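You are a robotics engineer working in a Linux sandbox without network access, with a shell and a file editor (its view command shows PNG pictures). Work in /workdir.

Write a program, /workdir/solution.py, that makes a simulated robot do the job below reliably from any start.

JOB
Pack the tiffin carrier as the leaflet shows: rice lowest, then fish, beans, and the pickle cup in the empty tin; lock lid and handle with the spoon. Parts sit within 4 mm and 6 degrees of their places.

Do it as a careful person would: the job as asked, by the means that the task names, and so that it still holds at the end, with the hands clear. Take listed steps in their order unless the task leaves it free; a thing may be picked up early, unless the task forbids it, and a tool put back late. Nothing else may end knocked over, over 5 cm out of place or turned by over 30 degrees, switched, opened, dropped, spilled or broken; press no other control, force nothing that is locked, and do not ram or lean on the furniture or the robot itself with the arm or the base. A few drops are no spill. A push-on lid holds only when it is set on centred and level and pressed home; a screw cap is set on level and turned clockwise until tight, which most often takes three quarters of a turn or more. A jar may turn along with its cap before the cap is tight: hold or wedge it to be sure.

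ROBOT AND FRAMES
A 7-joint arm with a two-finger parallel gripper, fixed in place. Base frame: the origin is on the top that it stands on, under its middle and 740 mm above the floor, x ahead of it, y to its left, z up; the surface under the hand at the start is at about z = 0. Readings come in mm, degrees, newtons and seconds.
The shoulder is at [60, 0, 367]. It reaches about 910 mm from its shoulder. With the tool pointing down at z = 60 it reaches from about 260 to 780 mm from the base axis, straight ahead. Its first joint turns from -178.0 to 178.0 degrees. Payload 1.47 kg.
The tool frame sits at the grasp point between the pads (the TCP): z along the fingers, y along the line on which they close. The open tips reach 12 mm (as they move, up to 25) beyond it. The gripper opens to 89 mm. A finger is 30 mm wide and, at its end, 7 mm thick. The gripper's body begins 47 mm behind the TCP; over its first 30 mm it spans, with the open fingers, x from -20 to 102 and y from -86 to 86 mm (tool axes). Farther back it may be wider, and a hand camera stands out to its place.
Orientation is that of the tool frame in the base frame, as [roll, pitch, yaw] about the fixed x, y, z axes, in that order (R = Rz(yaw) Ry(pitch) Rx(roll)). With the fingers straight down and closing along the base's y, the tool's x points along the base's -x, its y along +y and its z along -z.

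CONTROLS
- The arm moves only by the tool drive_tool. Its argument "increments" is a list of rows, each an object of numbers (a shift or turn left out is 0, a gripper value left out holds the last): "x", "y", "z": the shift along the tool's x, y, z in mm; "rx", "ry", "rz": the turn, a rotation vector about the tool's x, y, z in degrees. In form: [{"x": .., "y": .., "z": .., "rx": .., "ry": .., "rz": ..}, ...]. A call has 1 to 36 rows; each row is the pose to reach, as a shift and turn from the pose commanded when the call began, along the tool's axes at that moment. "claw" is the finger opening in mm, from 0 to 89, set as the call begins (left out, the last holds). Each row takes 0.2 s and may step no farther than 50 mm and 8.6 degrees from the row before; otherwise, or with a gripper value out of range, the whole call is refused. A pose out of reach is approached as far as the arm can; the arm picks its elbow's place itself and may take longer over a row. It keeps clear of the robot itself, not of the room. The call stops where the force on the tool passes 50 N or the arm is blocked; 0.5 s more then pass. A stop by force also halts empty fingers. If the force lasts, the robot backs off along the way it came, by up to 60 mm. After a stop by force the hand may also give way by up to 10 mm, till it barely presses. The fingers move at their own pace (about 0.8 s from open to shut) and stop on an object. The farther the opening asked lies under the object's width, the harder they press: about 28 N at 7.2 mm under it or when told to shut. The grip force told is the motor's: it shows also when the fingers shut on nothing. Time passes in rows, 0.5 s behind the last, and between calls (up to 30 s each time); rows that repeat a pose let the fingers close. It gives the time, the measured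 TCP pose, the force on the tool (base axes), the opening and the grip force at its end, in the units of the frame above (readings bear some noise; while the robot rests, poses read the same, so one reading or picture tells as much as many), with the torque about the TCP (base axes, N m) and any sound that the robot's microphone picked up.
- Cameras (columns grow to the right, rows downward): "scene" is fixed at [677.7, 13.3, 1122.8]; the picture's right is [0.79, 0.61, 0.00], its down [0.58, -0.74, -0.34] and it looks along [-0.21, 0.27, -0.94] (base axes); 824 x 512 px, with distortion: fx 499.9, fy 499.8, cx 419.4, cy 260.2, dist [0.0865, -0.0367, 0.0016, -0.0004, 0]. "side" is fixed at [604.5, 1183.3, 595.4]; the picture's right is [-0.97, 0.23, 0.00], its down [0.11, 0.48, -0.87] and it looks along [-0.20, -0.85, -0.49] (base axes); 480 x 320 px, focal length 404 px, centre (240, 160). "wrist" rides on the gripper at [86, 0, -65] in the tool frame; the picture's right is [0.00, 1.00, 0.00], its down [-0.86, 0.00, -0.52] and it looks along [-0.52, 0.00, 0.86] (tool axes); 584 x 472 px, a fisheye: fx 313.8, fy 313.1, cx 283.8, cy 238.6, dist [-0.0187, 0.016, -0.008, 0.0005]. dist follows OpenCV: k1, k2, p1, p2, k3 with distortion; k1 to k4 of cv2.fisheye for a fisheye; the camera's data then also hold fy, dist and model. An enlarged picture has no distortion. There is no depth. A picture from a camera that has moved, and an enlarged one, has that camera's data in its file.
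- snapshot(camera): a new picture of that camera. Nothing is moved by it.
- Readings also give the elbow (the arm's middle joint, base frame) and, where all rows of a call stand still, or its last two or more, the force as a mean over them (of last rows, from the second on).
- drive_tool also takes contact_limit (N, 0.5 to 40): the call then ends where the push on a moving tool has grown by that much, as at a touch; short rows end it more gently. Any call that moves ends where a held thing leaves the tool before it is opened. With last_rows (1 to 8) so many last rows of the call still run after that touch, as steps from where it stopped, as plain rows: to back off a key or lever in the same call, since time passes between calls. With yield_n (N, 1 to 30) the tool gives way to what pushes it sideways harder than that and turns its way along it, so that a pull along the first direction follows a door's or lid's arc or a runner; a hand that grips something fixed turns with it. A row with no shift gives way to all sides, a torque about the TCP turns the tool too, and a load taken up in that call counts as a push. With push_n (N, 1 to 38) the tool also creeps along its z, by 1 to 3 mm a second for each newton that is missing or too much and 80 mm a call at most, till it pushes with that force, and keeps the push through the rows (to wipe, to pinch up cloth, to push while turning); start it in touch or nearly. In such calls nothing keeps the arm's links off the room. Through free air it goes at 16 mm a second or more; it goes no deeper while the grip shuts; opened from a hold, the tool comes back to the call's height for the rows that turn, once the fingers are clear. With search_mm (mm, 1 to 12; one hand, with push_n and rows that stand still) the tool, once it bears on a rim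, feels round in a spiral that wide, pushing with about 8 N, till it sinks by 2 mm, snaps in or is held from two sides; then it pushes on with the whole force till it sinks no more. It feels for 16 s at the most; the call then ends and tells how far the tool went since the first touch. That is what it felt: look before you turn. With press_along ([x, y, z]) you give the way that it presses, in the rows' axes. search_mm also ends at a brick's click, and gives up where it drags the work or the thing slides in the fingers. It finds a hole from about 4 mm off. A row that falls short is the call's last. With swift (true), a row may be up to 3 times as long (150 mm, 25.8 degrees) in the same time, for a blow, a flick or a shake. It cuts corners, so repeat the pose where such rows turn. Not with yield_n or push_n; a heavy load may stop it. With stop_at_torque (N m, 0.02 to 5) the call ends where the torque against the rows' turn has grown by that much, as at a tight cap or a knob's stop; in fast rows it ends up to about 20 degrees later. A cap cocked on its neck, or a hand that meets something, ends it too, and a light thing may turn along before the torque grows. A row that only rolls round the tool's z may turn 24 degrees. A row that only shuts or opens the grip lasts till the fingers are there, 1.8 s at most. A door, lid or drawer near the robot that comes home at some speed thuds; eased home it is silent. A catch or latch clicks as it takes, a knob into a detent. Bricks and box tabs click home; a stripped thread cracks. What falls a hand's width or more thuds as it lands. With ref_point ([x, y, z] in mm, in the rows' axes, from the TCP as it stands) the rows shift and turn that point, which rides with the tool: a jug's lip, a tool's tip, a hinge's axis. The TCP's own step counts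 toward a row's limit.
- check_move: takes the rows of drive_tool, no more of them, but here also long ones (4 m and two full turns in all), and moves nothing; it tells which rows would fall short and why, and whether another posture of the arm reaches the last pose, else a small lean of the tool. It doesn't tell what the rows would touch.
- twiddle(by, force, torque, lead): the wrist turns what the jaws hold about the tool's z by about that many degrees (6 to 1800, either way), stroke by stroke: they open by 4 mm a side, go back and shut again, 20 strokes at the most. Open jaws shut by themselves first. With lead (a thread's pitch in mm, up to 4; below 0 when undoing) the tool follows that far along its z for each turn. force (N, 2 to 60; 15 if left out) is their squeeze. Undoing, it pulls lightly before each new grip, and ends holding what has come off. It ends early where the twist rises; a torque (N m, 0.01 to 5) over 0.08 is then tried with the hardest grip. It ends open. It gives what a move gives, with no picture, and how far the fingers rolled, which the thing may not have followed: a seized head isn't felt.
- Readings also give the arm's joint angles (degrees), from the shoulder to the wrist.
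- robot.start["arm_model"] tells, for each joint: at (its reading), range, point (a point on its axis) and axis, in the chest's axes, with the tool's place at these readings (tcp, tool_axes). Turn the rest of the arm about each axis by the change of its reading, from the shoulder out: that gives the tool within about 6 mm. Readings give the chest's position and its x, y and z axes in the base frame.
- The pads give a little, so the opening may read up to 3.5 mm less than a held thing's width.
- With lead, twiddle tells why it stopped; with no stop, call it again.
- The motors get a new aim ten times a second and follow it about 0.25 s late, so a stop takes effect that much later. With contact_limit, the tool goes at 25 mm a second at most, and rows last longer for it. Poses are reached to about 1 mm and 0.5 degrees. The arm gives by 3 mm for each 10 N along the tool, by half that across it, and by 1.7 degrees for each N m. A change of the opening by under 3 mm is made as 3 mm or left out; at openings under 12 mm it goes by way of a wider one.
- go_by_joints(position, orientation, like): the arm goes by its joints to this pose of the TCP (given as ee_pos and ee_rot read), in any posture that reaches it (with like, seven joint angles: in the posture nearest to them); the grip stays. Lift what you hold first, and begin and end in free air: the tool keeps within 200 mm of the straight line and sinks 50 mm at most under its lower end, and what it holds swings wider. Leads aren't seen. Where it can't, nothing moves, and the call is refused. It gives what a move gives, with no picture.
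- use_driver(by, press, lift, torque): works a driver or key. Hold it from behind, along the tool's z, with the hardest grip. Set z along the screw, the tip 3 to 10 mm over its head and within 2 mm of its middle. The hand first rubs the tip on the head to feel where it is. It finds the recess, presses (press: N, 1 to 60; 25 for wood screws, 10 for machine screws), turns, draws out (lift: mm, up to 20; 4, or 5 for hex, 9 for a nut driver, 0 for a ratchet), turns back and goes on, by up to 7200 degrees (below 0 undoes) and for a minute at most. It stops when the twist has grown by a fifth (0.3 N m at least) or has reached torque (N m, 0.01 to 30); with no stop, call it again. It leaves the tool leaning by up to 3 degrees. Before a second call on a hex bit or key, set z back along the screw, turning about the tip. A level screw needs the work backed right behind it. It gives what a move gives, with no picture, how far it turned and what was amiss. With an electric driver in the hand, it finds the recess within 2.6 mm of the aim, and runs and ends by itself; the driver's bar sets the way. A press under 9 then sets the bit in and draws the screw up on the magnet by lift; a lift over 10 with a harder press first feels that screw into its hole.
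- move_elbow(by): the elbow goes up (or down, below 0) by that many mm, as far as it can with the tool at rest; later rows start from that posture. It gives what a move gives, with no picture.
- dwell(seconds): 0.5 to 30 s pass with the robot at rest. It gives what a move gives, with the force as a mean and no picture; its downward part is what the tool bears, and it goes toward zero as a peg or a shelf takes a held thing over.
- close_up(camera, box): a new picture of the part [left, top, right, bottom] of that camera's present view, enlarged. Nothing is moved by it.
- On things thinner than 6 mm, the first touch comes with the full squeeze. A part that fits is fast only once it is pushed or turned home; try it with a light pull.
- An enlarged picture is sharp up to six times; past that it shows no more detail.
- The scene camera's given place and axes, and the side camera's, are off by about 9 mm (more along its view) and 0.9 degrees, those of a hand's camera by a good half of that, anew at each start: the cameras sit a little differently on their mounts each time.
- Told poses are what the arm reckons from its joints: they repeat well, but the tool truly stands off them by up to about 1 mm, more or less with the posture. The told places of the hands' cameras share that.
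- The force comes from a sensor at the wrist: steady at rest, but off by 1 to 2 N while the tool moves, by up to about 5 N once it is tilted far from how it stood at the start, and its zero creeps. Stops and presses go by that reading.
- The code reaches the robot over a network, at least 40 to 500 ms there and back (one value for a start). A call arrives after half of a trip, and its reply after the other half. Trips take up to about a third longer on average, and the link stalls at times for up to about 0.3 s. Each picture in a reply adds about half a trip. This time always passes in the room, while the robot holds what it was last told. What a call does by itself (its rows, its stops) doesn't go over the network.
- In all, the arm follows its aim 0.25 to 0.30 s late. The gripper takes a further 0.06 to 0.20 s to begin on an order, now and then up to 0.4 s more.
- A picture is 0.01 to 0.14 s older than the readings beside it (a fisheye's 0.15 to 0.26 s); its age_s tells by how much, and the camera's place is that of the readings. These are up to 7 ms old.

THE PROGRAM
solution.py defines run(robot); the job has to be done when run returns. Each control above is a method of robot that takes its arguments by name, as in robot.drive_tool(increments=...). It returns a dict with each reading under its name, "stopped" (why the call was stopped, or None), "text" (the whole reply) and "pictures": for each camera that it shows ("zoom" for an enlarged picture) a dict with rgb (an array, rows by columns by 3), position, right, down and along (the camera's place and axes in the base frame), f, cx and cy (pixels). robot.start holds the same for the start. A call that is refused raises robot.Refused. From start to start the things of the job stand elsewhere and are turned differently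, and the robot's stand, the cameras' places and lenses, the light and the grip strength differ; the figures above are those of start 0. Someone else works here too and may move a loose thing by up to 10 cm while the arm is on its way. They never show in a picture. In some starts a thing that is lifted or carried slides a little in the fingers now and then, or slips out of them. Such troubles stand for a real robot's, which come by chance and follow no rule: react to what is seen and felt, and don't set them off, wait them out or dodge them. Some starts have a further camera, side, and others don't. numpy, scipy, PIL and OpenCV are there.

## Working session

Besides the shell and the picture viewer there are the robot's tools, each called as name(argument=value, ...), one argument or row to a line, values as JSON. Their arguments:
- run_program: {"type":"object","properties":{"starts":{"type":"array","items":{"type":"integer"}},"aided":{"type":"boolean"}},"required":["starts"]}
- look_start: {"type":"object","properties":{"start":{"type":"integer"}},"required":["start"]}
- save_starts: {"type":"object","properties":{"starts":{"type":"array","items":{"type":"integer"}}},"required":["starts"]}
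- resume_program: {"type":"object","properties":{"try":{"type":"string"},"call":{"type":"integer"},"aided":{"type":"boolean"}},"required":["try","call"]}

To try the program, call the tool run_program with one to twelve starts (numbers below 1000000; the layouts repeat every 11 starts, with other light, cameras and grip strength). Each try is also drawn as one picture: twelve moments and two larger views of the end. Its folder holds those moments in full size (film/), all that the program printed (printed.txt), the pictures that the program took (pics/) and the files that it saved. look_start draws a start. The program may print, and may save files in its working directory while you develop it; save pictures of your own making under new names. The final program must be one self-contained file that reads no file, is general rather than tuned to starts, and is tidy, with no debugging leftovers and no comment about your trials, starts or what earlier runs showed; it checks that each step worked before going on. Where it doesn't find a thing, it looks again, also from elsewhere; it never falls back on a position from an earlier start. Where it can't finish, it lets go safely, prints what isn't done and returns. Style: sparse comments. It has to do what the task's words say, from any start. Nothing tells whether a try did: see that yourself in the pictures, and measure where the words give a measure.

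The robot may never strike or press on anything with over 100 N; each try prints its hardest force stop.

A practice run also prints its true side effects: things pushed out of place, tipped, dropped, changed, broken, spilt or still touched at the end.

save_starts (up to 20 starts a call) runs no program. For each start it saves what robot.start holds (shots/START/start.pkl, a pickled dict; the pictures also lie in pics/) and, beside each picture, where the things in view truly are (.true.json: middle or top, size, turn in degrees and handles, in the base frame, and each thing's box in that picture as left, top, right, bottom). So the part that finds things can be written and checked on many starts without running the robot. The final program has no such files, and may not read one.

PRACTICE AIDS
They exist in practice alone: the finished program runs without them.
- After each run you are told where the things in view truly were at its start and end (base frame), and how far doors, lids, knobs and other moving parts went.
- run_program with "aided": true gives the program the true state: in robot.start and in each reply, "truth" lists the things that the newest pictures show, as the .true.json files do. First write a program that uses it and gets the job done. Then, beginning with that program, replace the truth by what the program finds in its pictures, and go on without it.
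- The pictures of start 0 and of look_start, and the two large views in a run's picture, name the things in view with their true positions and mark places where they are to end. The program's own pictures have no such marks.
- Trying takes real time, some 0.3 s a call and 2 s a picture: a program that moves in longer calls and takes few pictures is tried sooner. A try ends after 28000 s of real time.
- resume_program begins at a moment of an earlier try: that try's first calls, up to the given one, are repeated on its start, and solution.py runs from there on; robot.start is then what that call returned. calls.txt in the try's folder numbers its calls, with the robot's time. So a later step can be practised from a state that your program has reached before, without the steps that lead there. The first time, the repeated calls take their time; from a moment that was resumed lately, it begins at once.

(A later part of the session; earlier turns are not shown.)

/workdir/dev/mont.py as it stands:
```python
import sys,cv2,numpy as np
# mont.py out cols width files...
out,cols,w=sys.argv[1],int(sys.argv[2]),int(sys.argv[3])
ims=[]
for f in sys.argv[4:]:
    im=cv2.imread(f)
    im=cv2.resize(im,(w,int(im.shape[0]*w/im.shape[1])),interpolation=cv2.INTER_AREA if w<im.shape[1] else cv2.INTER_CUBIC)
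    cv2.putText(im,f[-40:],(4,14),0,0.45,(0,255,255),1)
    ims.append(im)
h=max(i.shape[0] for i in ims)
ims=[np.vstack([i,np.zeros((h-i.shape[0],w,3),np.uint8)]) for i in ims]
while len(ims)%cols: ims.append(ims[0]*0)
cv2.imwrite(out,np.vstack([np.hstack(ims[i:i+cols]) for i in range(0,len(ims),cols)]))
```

```bash
cd /workdir && ls -la . dev runs runs/008_start4 && cat dev/ex_base.py && cat dev/meas.py && cat dev/ex5.py && cat runs/008_start4/printed.txt
```

```text
.:
total 36
drwxr-xr-x  7 agent agent 4096 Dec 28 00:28 .
drwxr-xr-x 22 root  root  4096 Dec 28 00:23 ..
drwxr-xr-x  2 agent agent 4096 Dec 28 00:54 dev
drwxr-xr-x  2 agent agent 4096 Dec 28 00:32 pics
drwxr-xr-x  9 agent agent 4096 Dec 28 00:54 runs
drwxr-xr-x 13 agent agent 4096 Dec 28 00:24 shots
-rw-r--r--  1 agent agent 6551 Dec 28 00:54 solution.py
drwxr-xr-x  3 agent agent 4096 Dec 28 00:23 start0

dev:
total 64
drwxr-xr-x 2 agent agent 4096 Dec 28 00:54 .
drwxr-xr-x 7 agent agent 4096 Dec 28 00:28 ..
-rw-r--r-- 1 agent agent 1396 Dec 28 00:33 cal.py
-rw-r--r-- 1 agent agent 1463 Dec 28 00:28 ex1.py
-rw-r--r-- 1 agent agent 3524 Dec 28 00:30 ex2.py
-rw-r--r-- 1 agent agent 5334 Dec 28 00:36 ex3.py
-rw-r--r-- 1 agent agent 2669 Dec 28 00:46 ex4.py
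-rw-r--r-- 1 agent agent 3478 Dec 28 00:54 ex5.py
-rw-r--r-- 1 agent agent 3073 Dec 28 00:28 ex_base.py
-rw-r--r-- 1 agent agent  176 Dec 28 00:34 he5.npy
-rw-r--r-- 1 agent agent 3367 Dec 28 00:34 meas.py
-rw-r--r-- 1 agent agent  600 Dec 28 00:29 mont.py
-rw-r--r-- 1 agent agent  586 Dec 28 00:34 r1.py
-rw-r--r-- 1 agent agent 1180 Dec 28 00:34 r2.py
-rw-r--r-- 1 agent agent 1360 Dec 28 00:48 r3.py

runs:
total 36
drwxr-xr-x 9 agent agent 4096 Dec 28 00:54 .
drwxr-xr-x 7 agent agent 4096 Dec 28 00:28 ..
drwxr-xr-x 3 agent agent 4096 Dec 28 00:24 002_start1
drwxr-xr-x 4 agent agent 4096 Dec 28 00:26 003_start3
drwxr-xr-x 4 agent agent 4096 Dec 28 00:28 004_start3
drwxr-xr-x 4 agent agent 4096 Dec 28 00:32 005_start3
drwxr-xr-x 4 agent agent 4096 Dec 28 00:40 006_start10
drwxr-xr-x 4 agent agent 4096 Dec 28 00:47 007_start3
drwxr-xr-x 4 agent agent 4096 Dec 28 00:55 008_start4

runs/008_start4:
total 20196
drwxr-xr-x 4 agent agent    4096 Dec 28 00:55 .
drwxr-xr-x 9 agent agent    4096 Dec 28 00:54 ..
-rw-r--r-- 1 agent agent    1159 Jan  1  1970 calls.txt
-rw-r--r-- 1 agent agent  829163 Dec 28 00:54 d0.pkl
-rw-r--r-- 1 agent agent  376129 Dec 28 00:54 d0.png
-rw-r--r-- 1 agent agent  462918 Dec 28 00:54 d1.pkl
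-rw-r--r-- 1 agent agent  206069 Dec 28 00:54 d1.png
-rw-r--r-- 1 agent agent  829163 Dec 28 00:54 d2.pkl
-rw-r--r-- 1 agent agent  353135 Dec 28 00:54 d2.png
-rw-r--r-- 1 agent agent  829163 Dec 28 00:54 d3.pkl
-rw-r--r-- 1 agent agent  363713 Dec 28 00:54 d3.png
-rw-r--r-- 1 agent agent  462918 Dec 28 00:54 d4.pkl
-rw-r--r-- 1 agent agent  201584 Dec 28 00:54 d4.png
drwxr-xr-x 2 agent agent    4096 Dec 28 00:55 film
-rw-r--r-- 1 agent agent 1581402 Jan  1  1970 film.png
drwxr-xr-x 2 agent agent    4096 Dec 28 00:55 pics
-rw-r--r-- 1 agent agent    4491 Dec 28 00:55 printed.txt
-rw-r--r-- 1 agent agent  829042 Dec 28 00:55 s_0.pkl
-rw-r--r-- 1 agent agent  376652 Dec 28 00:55 s_0.png
-rw-r--r-- 1 agent agent  829042 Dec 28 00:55 s_1.pkl
-rw-r--r-- 1 agent agent  361568 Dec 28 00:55 s_1.png
-rw-r--r-- 1 agent agent  829042 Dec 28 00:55 s_2.pkl
-rw-r--r-- 1 agent agent  369521 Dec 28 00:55 s_2.png
-rw-r--r-- 1 agent agent  462797 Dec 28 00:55 s_3.pkl
-rw-r--r-- 1 agent agent  215734 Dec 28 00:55 s_3.png
-rw-r--r-- 1 agent agent 1025165 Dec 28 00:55 s_4.pkl
-rw-r--r-- 1 agent agent  437020 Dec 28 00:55 s_4.png
-rw-r--r-- 1 agent agent  829163 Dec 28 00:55 s_5.pkl
-rw-r--r-- 1 agent agent  412167 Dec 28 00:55 s_5.png
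-rw-r--r-- 1 agent agent 1025286 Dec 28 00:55 s_6.pkl
-rw-r--r-- 1 agent agent  457568 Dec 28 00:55 s_6.png
-rw-r--r-- 1 agent agent  462918 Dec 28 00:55 s_7.pkl
-rw-r--r-- 1 agent agent  218298 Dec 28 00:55 s_7.png
-rw-r--r-- 1 agent agent 1025286 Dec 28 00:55 s_8.pkl
-rw-r--r-- 1 agent agent  463202 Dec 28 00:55 s_8.png
-rw-r--r-- 1 agent agent 1025286 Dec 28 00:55 s_9.pkl
-rw-r--r-- 1 agent agent  472795 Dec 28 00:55 s_9.png
-rw-r--r-- 1 agent agent  462918 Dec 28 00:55 s_a.pkl
-rw-r--r-- 1 agent agent  223556 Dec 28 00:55 s_a.png
-rw-r--r-- 1 agent agent  829163 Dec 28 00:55 s_b.pkl
-rw-r--r-- 1 agent agent  418639 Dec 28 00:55 s_b.png
-rw-r--r-- 1 agent agent    6551 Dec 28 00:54 solution.py
import numpy as np, cv2, time, pickle
from scipy.spatial.transform import Rotation as Rot

def rpy(a): return Rot.from_euler('xyz', a, degrees=True).as_matrix()
def to_rpy(R): return Rot.from_matrix(R).as_euler('xyz', degrees=True)
def rv(v): return Rot.from_rotvec(v, degrees=True).as_matrix()
def down(yaw, tilt=0.0):
    # tool x towards heading yaw; tilt leans the fingers towards -x
    c, s = np.cos(np.radians(yaw)), np.sin(np.radians(yaw))
    return np.array([[c, s, 0], [s, -c, 0], [0, 0, -1.0]]) @ rv([0, -tilt, 0])

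class Arm:
    def __init__(s, robot):
        s.r = robot; s.take(robot.start); s.cp, s.cR = s.p.copy(), s.R.copy(); s.n=0
    def take(s, r):
        s.last = r
        if 'ee_pos' in r:
            s.p = np.array(r['ee_pos'], float); s.R = rpy(r['ee_rot']); s.q = np.array(r['joint angles'])
        return r
    def log(s, tag):
        r = s.last
        print(tag, 't=%.1f' % r['clock'], r['ee_pos'], r['ee_rot'], 'F', r['ft_force'], 'T', r['ft_torque'], 'w', r['grip_width'], r['grip_force'], 'q', r['joint angles'], 'STOP' if r['stopped'] else '', r['stopped'] or '', list(r.get('pictures', {})))
    def move(s, p, R=None, step=40, astep=8, hold=0, **kw):
        R = s.cR if R is None else R
        p = np.array(p, float)
        while True:
            d = s.cR.T @ (p - s.cp); w = Rot.from_matrix(s.cR.T @ R).as_rotvec(degrees=True)
            n = max(1, int(np.ceil(max(np.linalg.norm(d) / step, np.linalg.norm(w) / astep))))
            m = min(n, 36 - hold)
            rows = [dict(zip(('x', 'y', 'z', 'rx', 'ry', 'rz'), map(float, np.r_[d, w] * (i + 1) / n))) for i in range(m)]
            rows += [rows[-1]] * hold
            t=time.time()
            r = s.take(s.r.drive_tool(increments=rows, **kw))
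            s.cp = s.cp + s.cR @ d * m / n; s.cR = s.cR @ rv(w * m / n)
            if r['stopped'] or np.linalg.norm(s.cp - s.p) > 6:
                print('TEXT', r['text'])
                s.cp, s.cR = s.p.copy(), s.R.copy()
                return r
            if m == n: return r
    def grip(s, w, n=4):
        return s.take(s.r.drive_tool(increments=[{}] * n, claw=w))
    def joints(s, p, R, like=None):
        kw = {} if like is None else {'like': [float(x) for x in like]}
        r = s.take(s.r.go_by_joints(position=[float(x) for x in p], orientation=[float(x) for x in to_rpy(R)], **kw))
        s.cp, s.cR = np.array(p, float), R.copy()
        return r
    def zoom(s, name, cam, box):
        r = s.r.close_up(camera=cam, box=[int(b) for b in box])
        p = r['pictures']['zoom']
        cv2.imwrite(name + '.png', p['rgb'][:, :, ::-1])
        pickle.dump(dict(pic=p, p=s.p, R=s.R, truth=r.get('truth')), open(name + '.pkl', 'wb'))
        return p
    def snap(s, name, cam):
        r = s.r.snapshot(camera=cam)
        p = r['pictures'][cam]
        cv2.imwrite(name + '.png', p['rgb'][:, :, ::-1])
        pickle.dump(dict(pic=p, p=s.p, R=s.R, truth=r.get('truth')), open(name + '.pkl', 'wb'))
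        return p
def thing(r, name):
    for t in r['truth']:
        if t['name'] == name: return t
import numpy as np, cv2, pickle, sys
from scipy.spatial.transform import Rotation as Rot
from scipy.optimize import least_squares
from scipy.ndimage import map_coordinates
np.set_printoptions(precision=2,suppress=True,linewidth=150)
class V:
    def __init__(s,f):
        d=pickle.load(open(f,'rb')); s.d=d; p=d['pic']; s.pic=p; s.rgb=p['rgb']; s.name=f
        s.C=np.array([p['right'],p['down'],p['along']]).T; s.c=np.array(p['position']); s.Rt=d['R']; s.pt=d['p']
        s.f,s.cx,s.cy=p['f'],p['cx'],p['cy']
    def pose(s,he):
        return s.c+s.Rt@he[:3], s.Rt@Rot.from_rotvec(he[3:6],degrees=True).as_matrix()@s.Rt.T@s.C
    def proj(s,P,he):
        c,C=s.pose(he); X=(P-c)@C
        return X[...,:2]/X[...,2:]*s.f+[s.cx,s.cy]
    def ray(s,uv,he):
        c,C=s.pose(he); d=C@np.array([(uv[0]-s.cx)/s.f,(uv[1]-s.cy)/s.f,1]); return c,d/np.linalg.norm(d)
def circ(r,z,n=120):
    a=np.linspace(0,2*np.pi,n,endpoint=False); return np.c_[r*np.cos(a),r*np.sin(a),a*0+z]
def feat(rgb):
    x=cv2.GaussianBlur(rgb.astype(np.float32),(0,0),1.0)+12
    L=np.log(x)
    return 0.8*L.min(2)-1.2*(L.max(2)-L.min(2))
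def edges(v,P,N,he,L):
    F=getattr(v,'F',None)
    if F is None: F=v.F=feat(v.rgb)
    uv=v.proj(P,he); T=np.cross(N,[0,0,1.]); t=v.proj(P+.1*T,he)-uv; t/=np.linalg.norm(t,axis=1)[:,None]
    n=np.c_[t[:,1],-t[:,0]]; n*=np.sign(((v.proj(P+.1*N,he)-uv)*n).sum(1))[:,None]
    s=np.arange(-L,L+.1,.5)
    pr=np.mean([map_coordinates(F,(uv[:,None]+s[None,:,None]*n[:,None]+k*t[:,None])[...,::-1].transpose(2,0,1),order=1,mode='nearest') for k in(-2,0,2)],0)
    g=-(pr[:,4:]-pr[:,:-4]); i=g.argmax(1)
    k=np.arange(len(i)); j=np.clip(i,1,g.shape[1]-2); a,b,c=g[k,j-1],g[k,j],g[k,j+1]
    d=np.clip(.5*(a-c)/np.minimum(a-2*b+c,-1e-9),-1,1)
    return uv+(s[2:-2][j]+.5*d)[:,None]*n,n,g.max(1)
def draw(v,lines,he,k=2,col=(0,0,255)):
    im=cv2.resize(v.rgb[:,:,::-1],None,fx=k,fy=k,interpolation=cv2.INTER_CUBIC)
    for l in lines:
        uv=(v.proj(np.array(l,float),he)+.5)*k-.5
        cv2.polylines(im,[np.round(uv*16).astype(np.int32)],False,col,1,cv2.LINE_AA,4)
    return im

def rect(v,he,O,A,B,ar,br,k=12,step=5):
    a=np.arange(ar[0],ar[1],1/k); b=np.arange(br[1],br[0],-1/k)
    P=np.array(O,float)+a[None,:,None]*np.array(A)+b[:,None,None]*np.array(B)
    uv=v.proj(P,he).astype(np.float32)
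    im=cv2.remap(v.rgb[:,:,::-1].copy(),uv[...,0],uv[...,1],cv2.INTER_CUBIC)
    ov=im.copy()
    for x in range(int(np.ceil(ar[0]/step))*step,int(ar[1]),step):
        u=int(round((x-ar[0])*k)); cv2.line(ov,(u,0),(u,im.shape[0]),(0,255,255),1); cv2.putText(im,str(x),(u+2,12),0,.4,(0,255,255),1); cv2.putText(ov,str(x),(u+2,12),0,.4,(0,255,255),1)
    for y in range(int(np.ceil(br[0]/step))*step,int(br[1]),step):
        u=int(round((br[1]-y)*k)); cv2.line(ov,(0,u),(im.shape[1],u),(0,255,255),1); cv2.putText(im,str(y),(2,u-2),0,.4,(0,255,255),1); cv2.putText(ov,str(y),(2,u-2),0,.4,(0,255,255),1)
    return cv2.addWeighted(im,.7,ov,.3,0)
def uvec(y): return np.array([np.cos(np.radians(y)),np.sin(np.radians(y)),0])
def tile(ims,cols,f):
    h=max(i.shape[0] for i in ims); w=max(i.shape[1] for i in ims)
    ims=[cv2.copyMakeBorder(i,0,h-i.shape[0],0,w-i.shape[1],0) for i in ims]
    while len(ims)%cols: ims.append(ims[0]*0)
    cv2.imwrite(f,np.vstack([np.hstack(ims[i:i+cols]) for i in range(0,len(ims),cols)]))
Z=np.array([0,0,1.])
def wrap(a): return (a + 180) % 360 - 180
def uvec(y): return np.array([np.cos(np.radians(y)), np.sin(np.radians(y)), 0])
def az(p): return np.degrees(np.arctan2(p[1], p[0] - 60))
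Z = np.array([0, 0, 1.])
def run(robot):
    a = Arm(robot)
    T = {t['name']: t for t in robot.start['truth']}
    def pix(cam, P):
        p = robot.start['pictures'][cam]; d = np.array(P) - p['position']
        return p['cx'] + p['f'] * (d @ p['right']) / (d @ p['along']), p['cy'] + p['f'] * (d @ p['down']) / (d @ p['along']), p['f'] / (d @ p['along'])
    def side(name, P, half=120, cam='side'):
        u, v, k = pix(cam, P); h = half * k
        H, W = robot.start['pictures'][cam]['rgb'].shape[:2]
        try: a.zoom(name, cam, [max(0, u - 1.5 * h), max(0, v - h), min(W, u + 1.5 * h), min(H, v + h)])
        except Exception as e: print(e)
    def truth(n):
        r = robot.snapshot(camera='scene'); r2 = robot.snapshot(camera='wrist')
        print({t['name']: (t['centre'], t['yaw'], t['tilt'], t['foot_top_z']) for t in r['truth'] + r2['truth'] if t['name'] in n})
    def go(p, R):
        yaw = np.degrees(np.arctan2(R[1, 0], R[0, 0]))
        a.joints(p, R, like=[az(p), 0, 0, 110, 0, 70, wrap(az(p) - yaw)]); a.log('j')
    def touch(p, lim=6, step=4, **k):
        r = a.move(p, step=step, contact_limit=lim, **k); a.log('touch'); return r
    a.move([a.p[0], a.p[1], 380])
    fc = np.array(T['carrier frame']['centre']) * [1, 1, 0]; fy = T['carrier frame']['yaw']
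    n = 'chilli fish tin'; c = np.array(T[n]['centre']) * [1, 1, 0]; A = az(c)
    if np.hypot(c[0] - 60, c[1]) > 780:
        R = Rot.from_rotvec(-24 * uvec(A + 90), degrees=True).as_matrix() @ down(A - 90)
        g = c - 48 * uvec(A) + 45 * Z - R[:, 2] * 9 - uvec(A) * 2
        go(g - 120 * uvec(A) + 200 * Z, R); a.grip(26)
        a.move(g - R[:, 2] * 50, hold=2); a.log('pre'); a.snap('d0', 'wrist')
        touch(g); side('d1', c + 50 * Z, 100); a.snap('d2', 'wrist')
        d = uvec(A + 180 + 20)
        a.move(g + 45 * d, step=5); a.log('drag'); truth([n]); a.snap('d3', 'wrist')
        a.move(g + 95 * d, step=5); a.log('drag'); truth([n]); side('d4', c + 50 * Z, 100)
        a.move(a.cp - R[:, 2] * 60); a.move(a.cp - 80 * uvec(A) + 200 * Z); truth([n])
    n = 'locking spoon'; c = np.array(T[n]['centre']) * [1, 1, 0]; y = T[n]['yaw']; g = c + 72 * uvec(y)
    R = down(y, 15); g0 = g + 22 * Z; g = g0 - R[:, 2] * 14
    go(g + 280 * Z, R); a.grip(50)
    a.move(g + 40 * Z); a.snap('s_0', 'wrist'); touch(g); a.grip(0, 5); a.log('grip ' + n); truth([n])
    a.snap('s_1', 'wrist')
    a.move(g + 40 * Z, step=10, hold=3); a.log('lift'); truth([n]); a.snap('s_2', 'wrist'); side('s_3', c + 60 * Z, 80)
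    a.zoom('s_4', 'wrist', [184, 272, 384, 472])
    a.move(g + 280 * Z)
    y2 = min([fy, fy + 180], key=lambda y: abs(wrap(az(fc) - y))); u = uvec(y2); R = down(y2, 15)
    e = fc + 86.5 * u + 195.5 * Z - R[:, 2] * 14
    a.move(e + 150 * u + 90 * Z, R); a.move(e + 150 * u, hold=3); a.log('aim'); truth([n]); a.snap('s_5', 'wrist'); a.zoom('s_6', 'wrist', [234, 372, 334, 472])
    side('s_7', fc + 55 * u + 200 * Z, 60)
    touch(e + 110 * u, 3, 3); truth([n, 'carrier frame']); a.zoom('s_8', 'wrist', [234, 372, 334, 472])
    touch(e + 35 * u, 3, 3); a.zoom('s_9', 'wrist', [184, 272, 384, 472])
    touch(e, 3, 3); truth([n, 'carrier frame']); side('s_a', fc + 55 * u + 200 * Z, 60); a.snap('s_b', 'wrist')
    a.grip(50); a.move(e + 60 * Z + 30 * u); truth([n, 'carrier frame'])
j t=3.2 [570.3, -414.9, 253.3] [-155.9, 0.0, -129.1] F [0.2, 0.5, -0.4] T [-0.09, 0.01, -0.03] w 88.7 0.0 q [-9.0, 30.6, -33.7, 102.6, 30.9, 29.8, 69.7]   []
pre t=7.6 [647.4, -476.6, 98.8] [-155.8, 0.1, -129.1] F [0.3, -0.3, 0.0] T [0.04, 0.05, 0.0] w 26.0 0.0 q [-23.0, 63.7, -23.3, 69.9, 37.5, 28.3, 69.5]   []
touch t=11.4 [663.1, -490.5, 53.5] [-155.8, 0.0, -129.2] F [0.7, -0.1, -0.5] T [-0.01, 0.08, -0.02] w 26.0 0.0 q [-26.2, 74.8, -22.8, 56.2, 36.5, 30.1, 72.6]   []
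drag t=14.7 [620.9, -475.4, 53.0] [-155.8, 0.0, -129.2] F [1.4, -0.2, 0.9] T [-0.06, 0.05, -0.01] w 26.4 0.6 q [-25.3, 64.9, -19.1, 74.9, 40.1, 21.2, 64.0]   []
{'chilli fish tin': ([670.0, -513.0, 23.0], -130.0, 0, [0.0, 45.0])}
drag t=18.6 [573.6, -459.1, 53.9] [-155.8, 0.1, -129.1] F [0.9, 0.1, 0.8] T [-0.1, 0.0, -0.02] w 26.4 0.2 q [-27.3, 56.5, -14.5, 89.8, 43.8, 13.7, 55.4]   []
{'chilli fish tin': ([624.0, -497.0, 23.0], -126.0, 0, [0.0, 45.0])}
{'chilli fish tin': ([621.0, -496.0, 23.0], -126.0, 0, [0.0, 45.0])}
j t=26.3 [331.1, -437.4, 316.2] [180.0, 15.2, -53.9] F [0.1, 0.2, 0.0] T [-0.02, 0.03, 0.0] w 26.0 0.0 q [-56.5, 21.8, -1.6, 88.4, -0.5, 85.0, -4.0]   []
touch t=33.8 [331.4, -437.4, 35.5] [180.0, 15.0, -53.9] F [-0.2, 0.0, -0.1] T [-0.01, -0.03, -0.01] w 50.0 0.1 q [-56.7, 46.1, -1.3, 99.5, 0.0, 49.4, -3.7]   []
grip locking spoon t=36.1 [331.3, -437.4, 35.8] [180.0, 15.0, -53.9] F [-0.4, -0.2, 0.0] T [0.01, -0.04, -0.01] w 28.7 27.7 q [-56.7, 46.1, -1.3, 99.5, 0.0, 49.4, -3.7]   []
{'locking spoon': ([287.0, -376.0, 19.0], -54.0, 0, [15.0, 23.0])}
lift t=39.4 [331.6, -437.2, 75.3] [180.0, 15.0, -53.9] F [0.1, -0.2, -0.4] T [0.01, 0.0, -0.01] w 28.7 28.0 q [-56.4, 40.9, -1.5, 100.8, 0.1, 53.2, -3.8]   []
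{'locking spoon': ([287.0, -376.0, 59.0], -54.0, 0, [54.0, 63.0])}
TEXT clock: 45.6
ee_pos: [534.6, -411.1, 305.3]
ee_rot: [-179.9, 14.9, -45.6]
ft_force: [0.3, 0.1, -0.3]
ft_torque: [-0.03, 0.03, 0.0]
grip_width: 28.7
grip_force: 27.4
joint angles: [-41.7, 64.7, 1.5, 18.3, -0.1, 111.9, 4.8]
elbow: [275.7, -190.0, 445.2]
out of reach, approached as far as the arm can: row 6 (row 6: the arm is stretched; short by 25.0 mm and 1.0 degrees)
joints allow a turn about the tool's z of: [170.0, -180.0]
chest position: [-0.0, -0.1, 367.1]
chest axes: [[1.0, 0.0, 0.0], [0.0, 1.0, 0.0], [0.0, 0.0, 1.0]]
TEXT clock: 46.6
ee_pos: [537.1, -410.2, 302.4]
ee_rot: [180.0, 14.9, -45.6]
ft_force: [0.0, 0.3, -0.7]
ft_torque: [-0.05, 0.0, 0.01]
grip_width: 28.7
grip_force: 27.1
joint angles: [-41.5, 64.4, 1.5, 19.4, 0.0, 111.1, 5.0]
elbow: [276.0, -188.9, 446.0]
out of reach, approached as far as the arm can: row 1 (row 1: the arm is stretched; short by 30.0 mm and 0.0 degrees)
joints allow a turn about the tool's z of: [170.0, -180.0]
chest position: [-0.0, -0.1, 367.1]
chest axes: [[1.0, 0.0, 0.0], [0.0, 1.0, 0.0], [0.0, 0.0, 1.0]]
aim t=46.6 [537.1, -410.2, 302.4] [180.0, 14.9, -45.6] F [0.0, 0.3, -0.7] T [-0.05, 0.0, 0.01] w 28.7 27.1 q [-41.5, 64.4, 1.5, 19.4, 0.0, 111.1, 5.0]   []
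{'locking spoon': ([484.0, -356.0, 286.0], -46.0, 0, [281.0, 290.0])}
TEXT clock: 50.6
ee_pos: [548.3, -403.6, 290.7]
ee_rot: [-179.9, 14.8, -45.6]
ft_force: [0.2, 0.0, -0.1]
ft_torque: [-0.03, 0.02, 0.0]
grip_width: 28.7
grip_force: 27.9
joint angles: [-40.5, 63.6, 1.3, 23.0, 0.4, 108.2, 6.0]
elbow: [278.2, -184.9, 450.1]
out of reach, approached as far as the arm can: row 7 (row 7: the arm is stretched; short by 4.0 mm and 0.0 degrees)
joints allow a turn about the tool's z of: [170.0, -180.0]
chest position: [-0.0, -0.1, 367.1]
chest axes: [[1.0, 0.0, 0.0], [0.0, 1.0, 0.0], [0.0, 0.0, 1.0]]
touch t=50.6 [548.3, -403.6, 290.7] [-179.9, 14.8, -45.6] F [0.2, 0.0, -0.1] T [-0.03, 0.02, 0.0] w 28.7 27.9 q [-40.5, 63.6, 1.3, 23.0, 0.4, 108.2, 6.0]   []
{'carrier frame': ([489.0, -241.0, 106.0], 140.0, 0, [0.0, 212.0]), 'locking spoon': ([495.0, -350.0, 274.0], -46.0, 0, [269.0, 278.0])}
touch t=61.5 [585.0, -321.1, 208.5] [180.0, 14.9, -45.6] F [-0.2, 0.0, -0.2] T [-0.03, -0.01, 0.01] w 28.7 28.2 q [-34.5, 49.3, 3.1, 62.0, 1.1, 83.2, 13.1]   []
touch t=65.0 [557.9, -299.1, 209.4] [-179.9, 14.8, -45.7] F [0.5, 0.0, -0.3] T [-0.02, 0.07, 0.0] w 28.7 28.1 q [-34.6, 40.2, 3.2, 77.5, 1.6, 76.7, 13.2]   []
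{'carrier frame': ([501.0, -242.0, 106.0], 153.0, 0, [0.0, 212.0]), 'locking spoon': ([505.0, -245.0, 194.0], -46.0, 2, [187.0, 202.0])}
{'carrier frame': ([501.0, -242.0, 106.0], 153.0, 0, [0.0, 212.0]), 'locking spoon': ([504.0, -243.0, 7.0], -46.0, 0, [3.0, 11.0])}
```

View /workdir/start0/pics/000_scene.png

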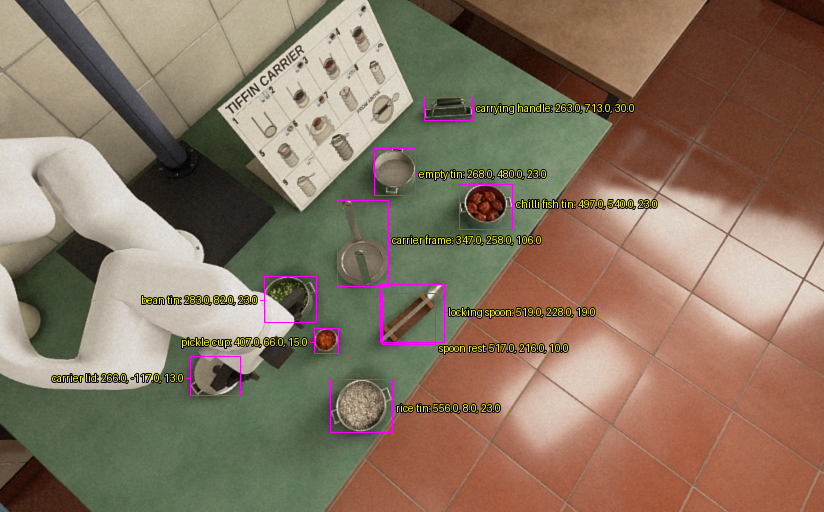

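```bash
cd /workdir && R=runs/008_start4 && python3 dev/mont.py /tmp/m1.png 3 580 $R/s_0.png $R/s_1.png $R/s_2.png $R/s_4.png $R/s_5.png $R/s_3.png && python3 dev/mont.py /tmp/m2.png 3 580 $R/s_6.png $R/s_7.png $R/s_8.png $R/s_9.png $R/s_a.png $R/s_b.png && python3 dev/mont.py /tmp/m3.png 3 580 $R/d0.png $R/d1.png $R/d2.png $R/d3.png $R/d4.png
```

```text
(no output)
```

View /tmp/m1.png

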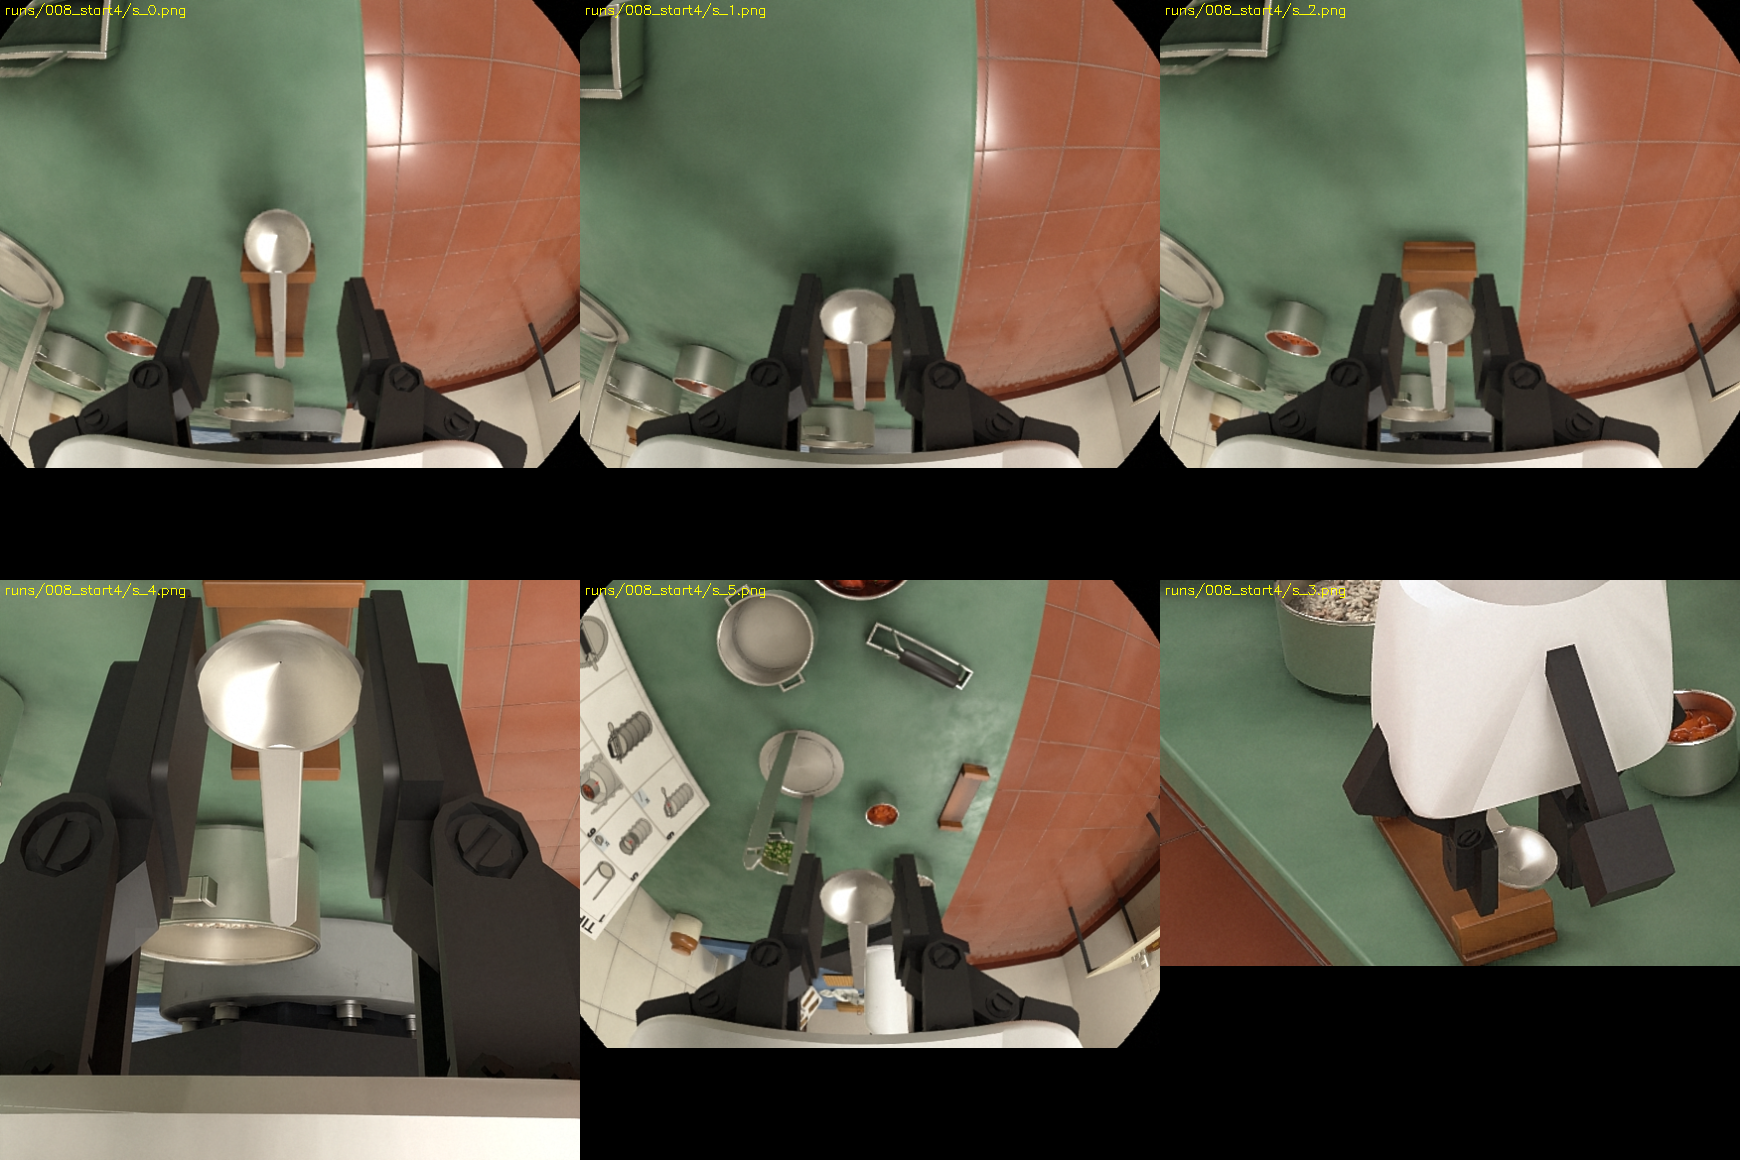

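View /tmp/m2.png

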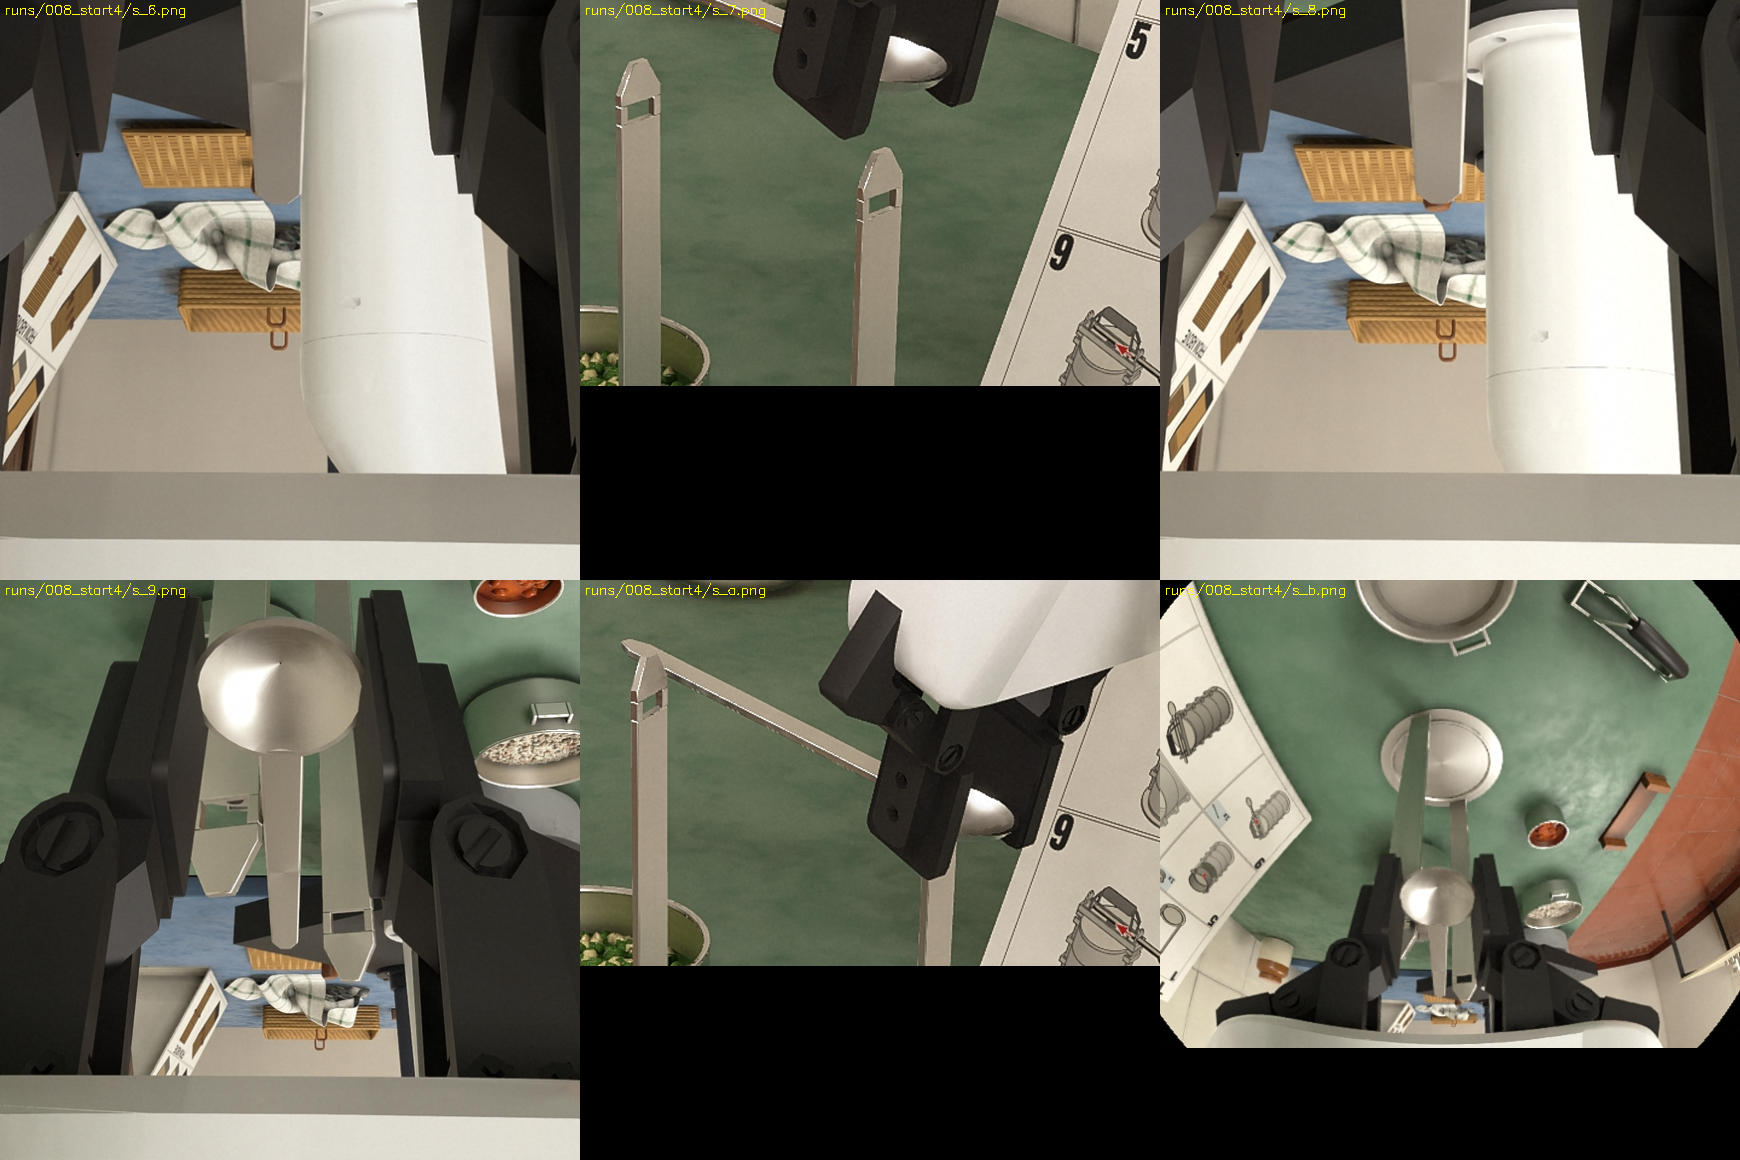

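save_starts(
  starts=[11,12,13,14,15,16,17,18,19,20,21,22,23,24,25,26,27,28,29,30],
)

```text
shots/11: start.pkl, pics/000_scene.true.json, pics/000_wrist.true.json, pics/000_side.true.json
shots/12: start.pkl, pics/000_scene.true.json, pics/000_wrist.true.json, pics/000_side.true.json
shots/13: start.pkl, pics/000_scene.true.json, pics/000_wrist.true.json, pics/000_side.true.json
shots/14: start.pkl, pics/000_scene.true.json, pics/000_wrist.true.json, pics/000_side.true.json
shots/15: start.pkl, pics/000_scene.true.json, pics/000_wrist.true.json, pics/000_side.true.json
shots/16: start.pkl, pics/000_scene.true.json, pics/000_wrist.true.json, pics/000_side.true.json
shots/17: start.pkl, pics/000_scene.true.json, pics/000_wrist.true.json, pics/000_side.true.json
shots/18: start.pkl, pics/000_scene.true.json, pics/000_wrist.true.json, pics/000_side.true.json
shots/19: start.pkl, pics/000_scene.true.json, pics/000_wrist.true.json, pics/000_side.true.json
shots/20: start.pkl, pics/000_scene.true.json, pics/000_wrist.true.json, pics/000_side.true.json
shots/21: start.pkl, pics/000_scene.true.json, pics/000_wrist.true.json, pics/000_side.true.json
shots/22: start.pkl, pics/000_scene.true.json, pics/000_wrist.true.json, pics/000_side.true.json
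shots/23: start.pkl, pics/000_scene.true.json, pics/000_wrist.true.json, pics/000_side.true.json
shots/24: start.pkl, pics/000_scene.true.json, pics/000_wrist.true.json, pics/000_side.true.json
shots/25: start.pkl, pics/000_scene.true.json, pics/000_wrist.true.json, pics/000_side.true.json
shots/26: start.pkl, pics/000_scene.true.json, pics/000_wrist.true.json, pics/000_side.true.json
shots/27: start.pkl, pics/000_scene.true.json, pics/000_wrist.true.json, pics/000_side.true.json
shots/28: start.pkl, pics/000_scene.true.json, pics/000_wrist.true.json, pics/000_side.true.json
shots/29: start.pkl, pics/000_scene.true.json, pics/000_wrist.true.json, pics/000_side.true.json
shots/30: start.pkl, pics/000_scene.true.json, pics/000_wrist.true.json, pics/000_side.true.json
```

save_starts(
  starts=[31,32,33,34,35,36,37,38,39,40,41,42,43,44,45,46,47,48,49,50],
)

```text
shots/31: start.pkl, pics/000_scene.true.json, pics/000_wrist.true.json, pics/000_side.true.json
shots/32: start.pkl, pics/000_scene.true.json, pics/000_wrist.true.json, pics/000_side.true.json
shots/33: start.pkl, pics/000_scene.true.json, pics/000_wrist.true.json, pics/000_side.true.json
shots/34: start.pkl, pics/000_scene.true.json, pics/000_wrist.true.json, pics/000_side.true.json
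shots/35: start.pkl, pics/000_scene.true.json, pics/000_wrist.true.json, pics/000_side.true.json
shots/36: start.pkl, pics/000_scene.true.json, pics/000_wrist.true.json, pics/000_side.true.json
shots/37: start.pkl, pics/000_scene.true.json, pics/000_wrist.true.json, pics/000_side.true.json
shots/38: start.pkl, pics/000_scene.true.json, pics/000_wrist.true.json, pics/000_side.true.json
shots/39: start.pkl, pics/000_scene.true.json, pics/000_wrist.true.json, pics/000_side.true.json
shots/40: start.pkl, pics/000_scene.true.json, pics/000_wrist.true.json, pics/000_side.true.json
shots/41: start.pkl, pics/000_scene.true.json, pics/000_wrist.true.json, pics/000_side.true.json
shots/42: start.pkl, pics/000_scene.true.json, pics/000_wrist.true.json, pics/000_side.true.json
shots/43: start.pkl, pics/000_scene.true.json, pics/000_wrist.true.json, pics/000_side.true.json
shots/44: start.pkl, pics/000_scene.true.json, pics/000_wrist.true.json, pics/000_side.true.json
shots/45: start.pkl, pics/000_scene.true.json, pics/000_wrist.true.json, pics/000_side.true.json
shots/46: start.pkl, pics/000_scene.true.json, pics/000_wrist.true.json, pics/000_side.true.json
shots/47: start.pkl, pics/000_scene.true.json, pics/000_wrist.true.json, pics/000_side.true.json
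shots/48: start.pkl, pics/000_scene.true.json, pics/000_wrist.true.json, pics/000_side.true.json
shots/49: start.pkl, pics/000_scene.true.json, pics/000_wrist.true.json, pics/000_side.true.json
shots/50: start.pkl, pics/000_scene.true.json, pics/000_wrist.true.json, pics/000_side.true.json
```

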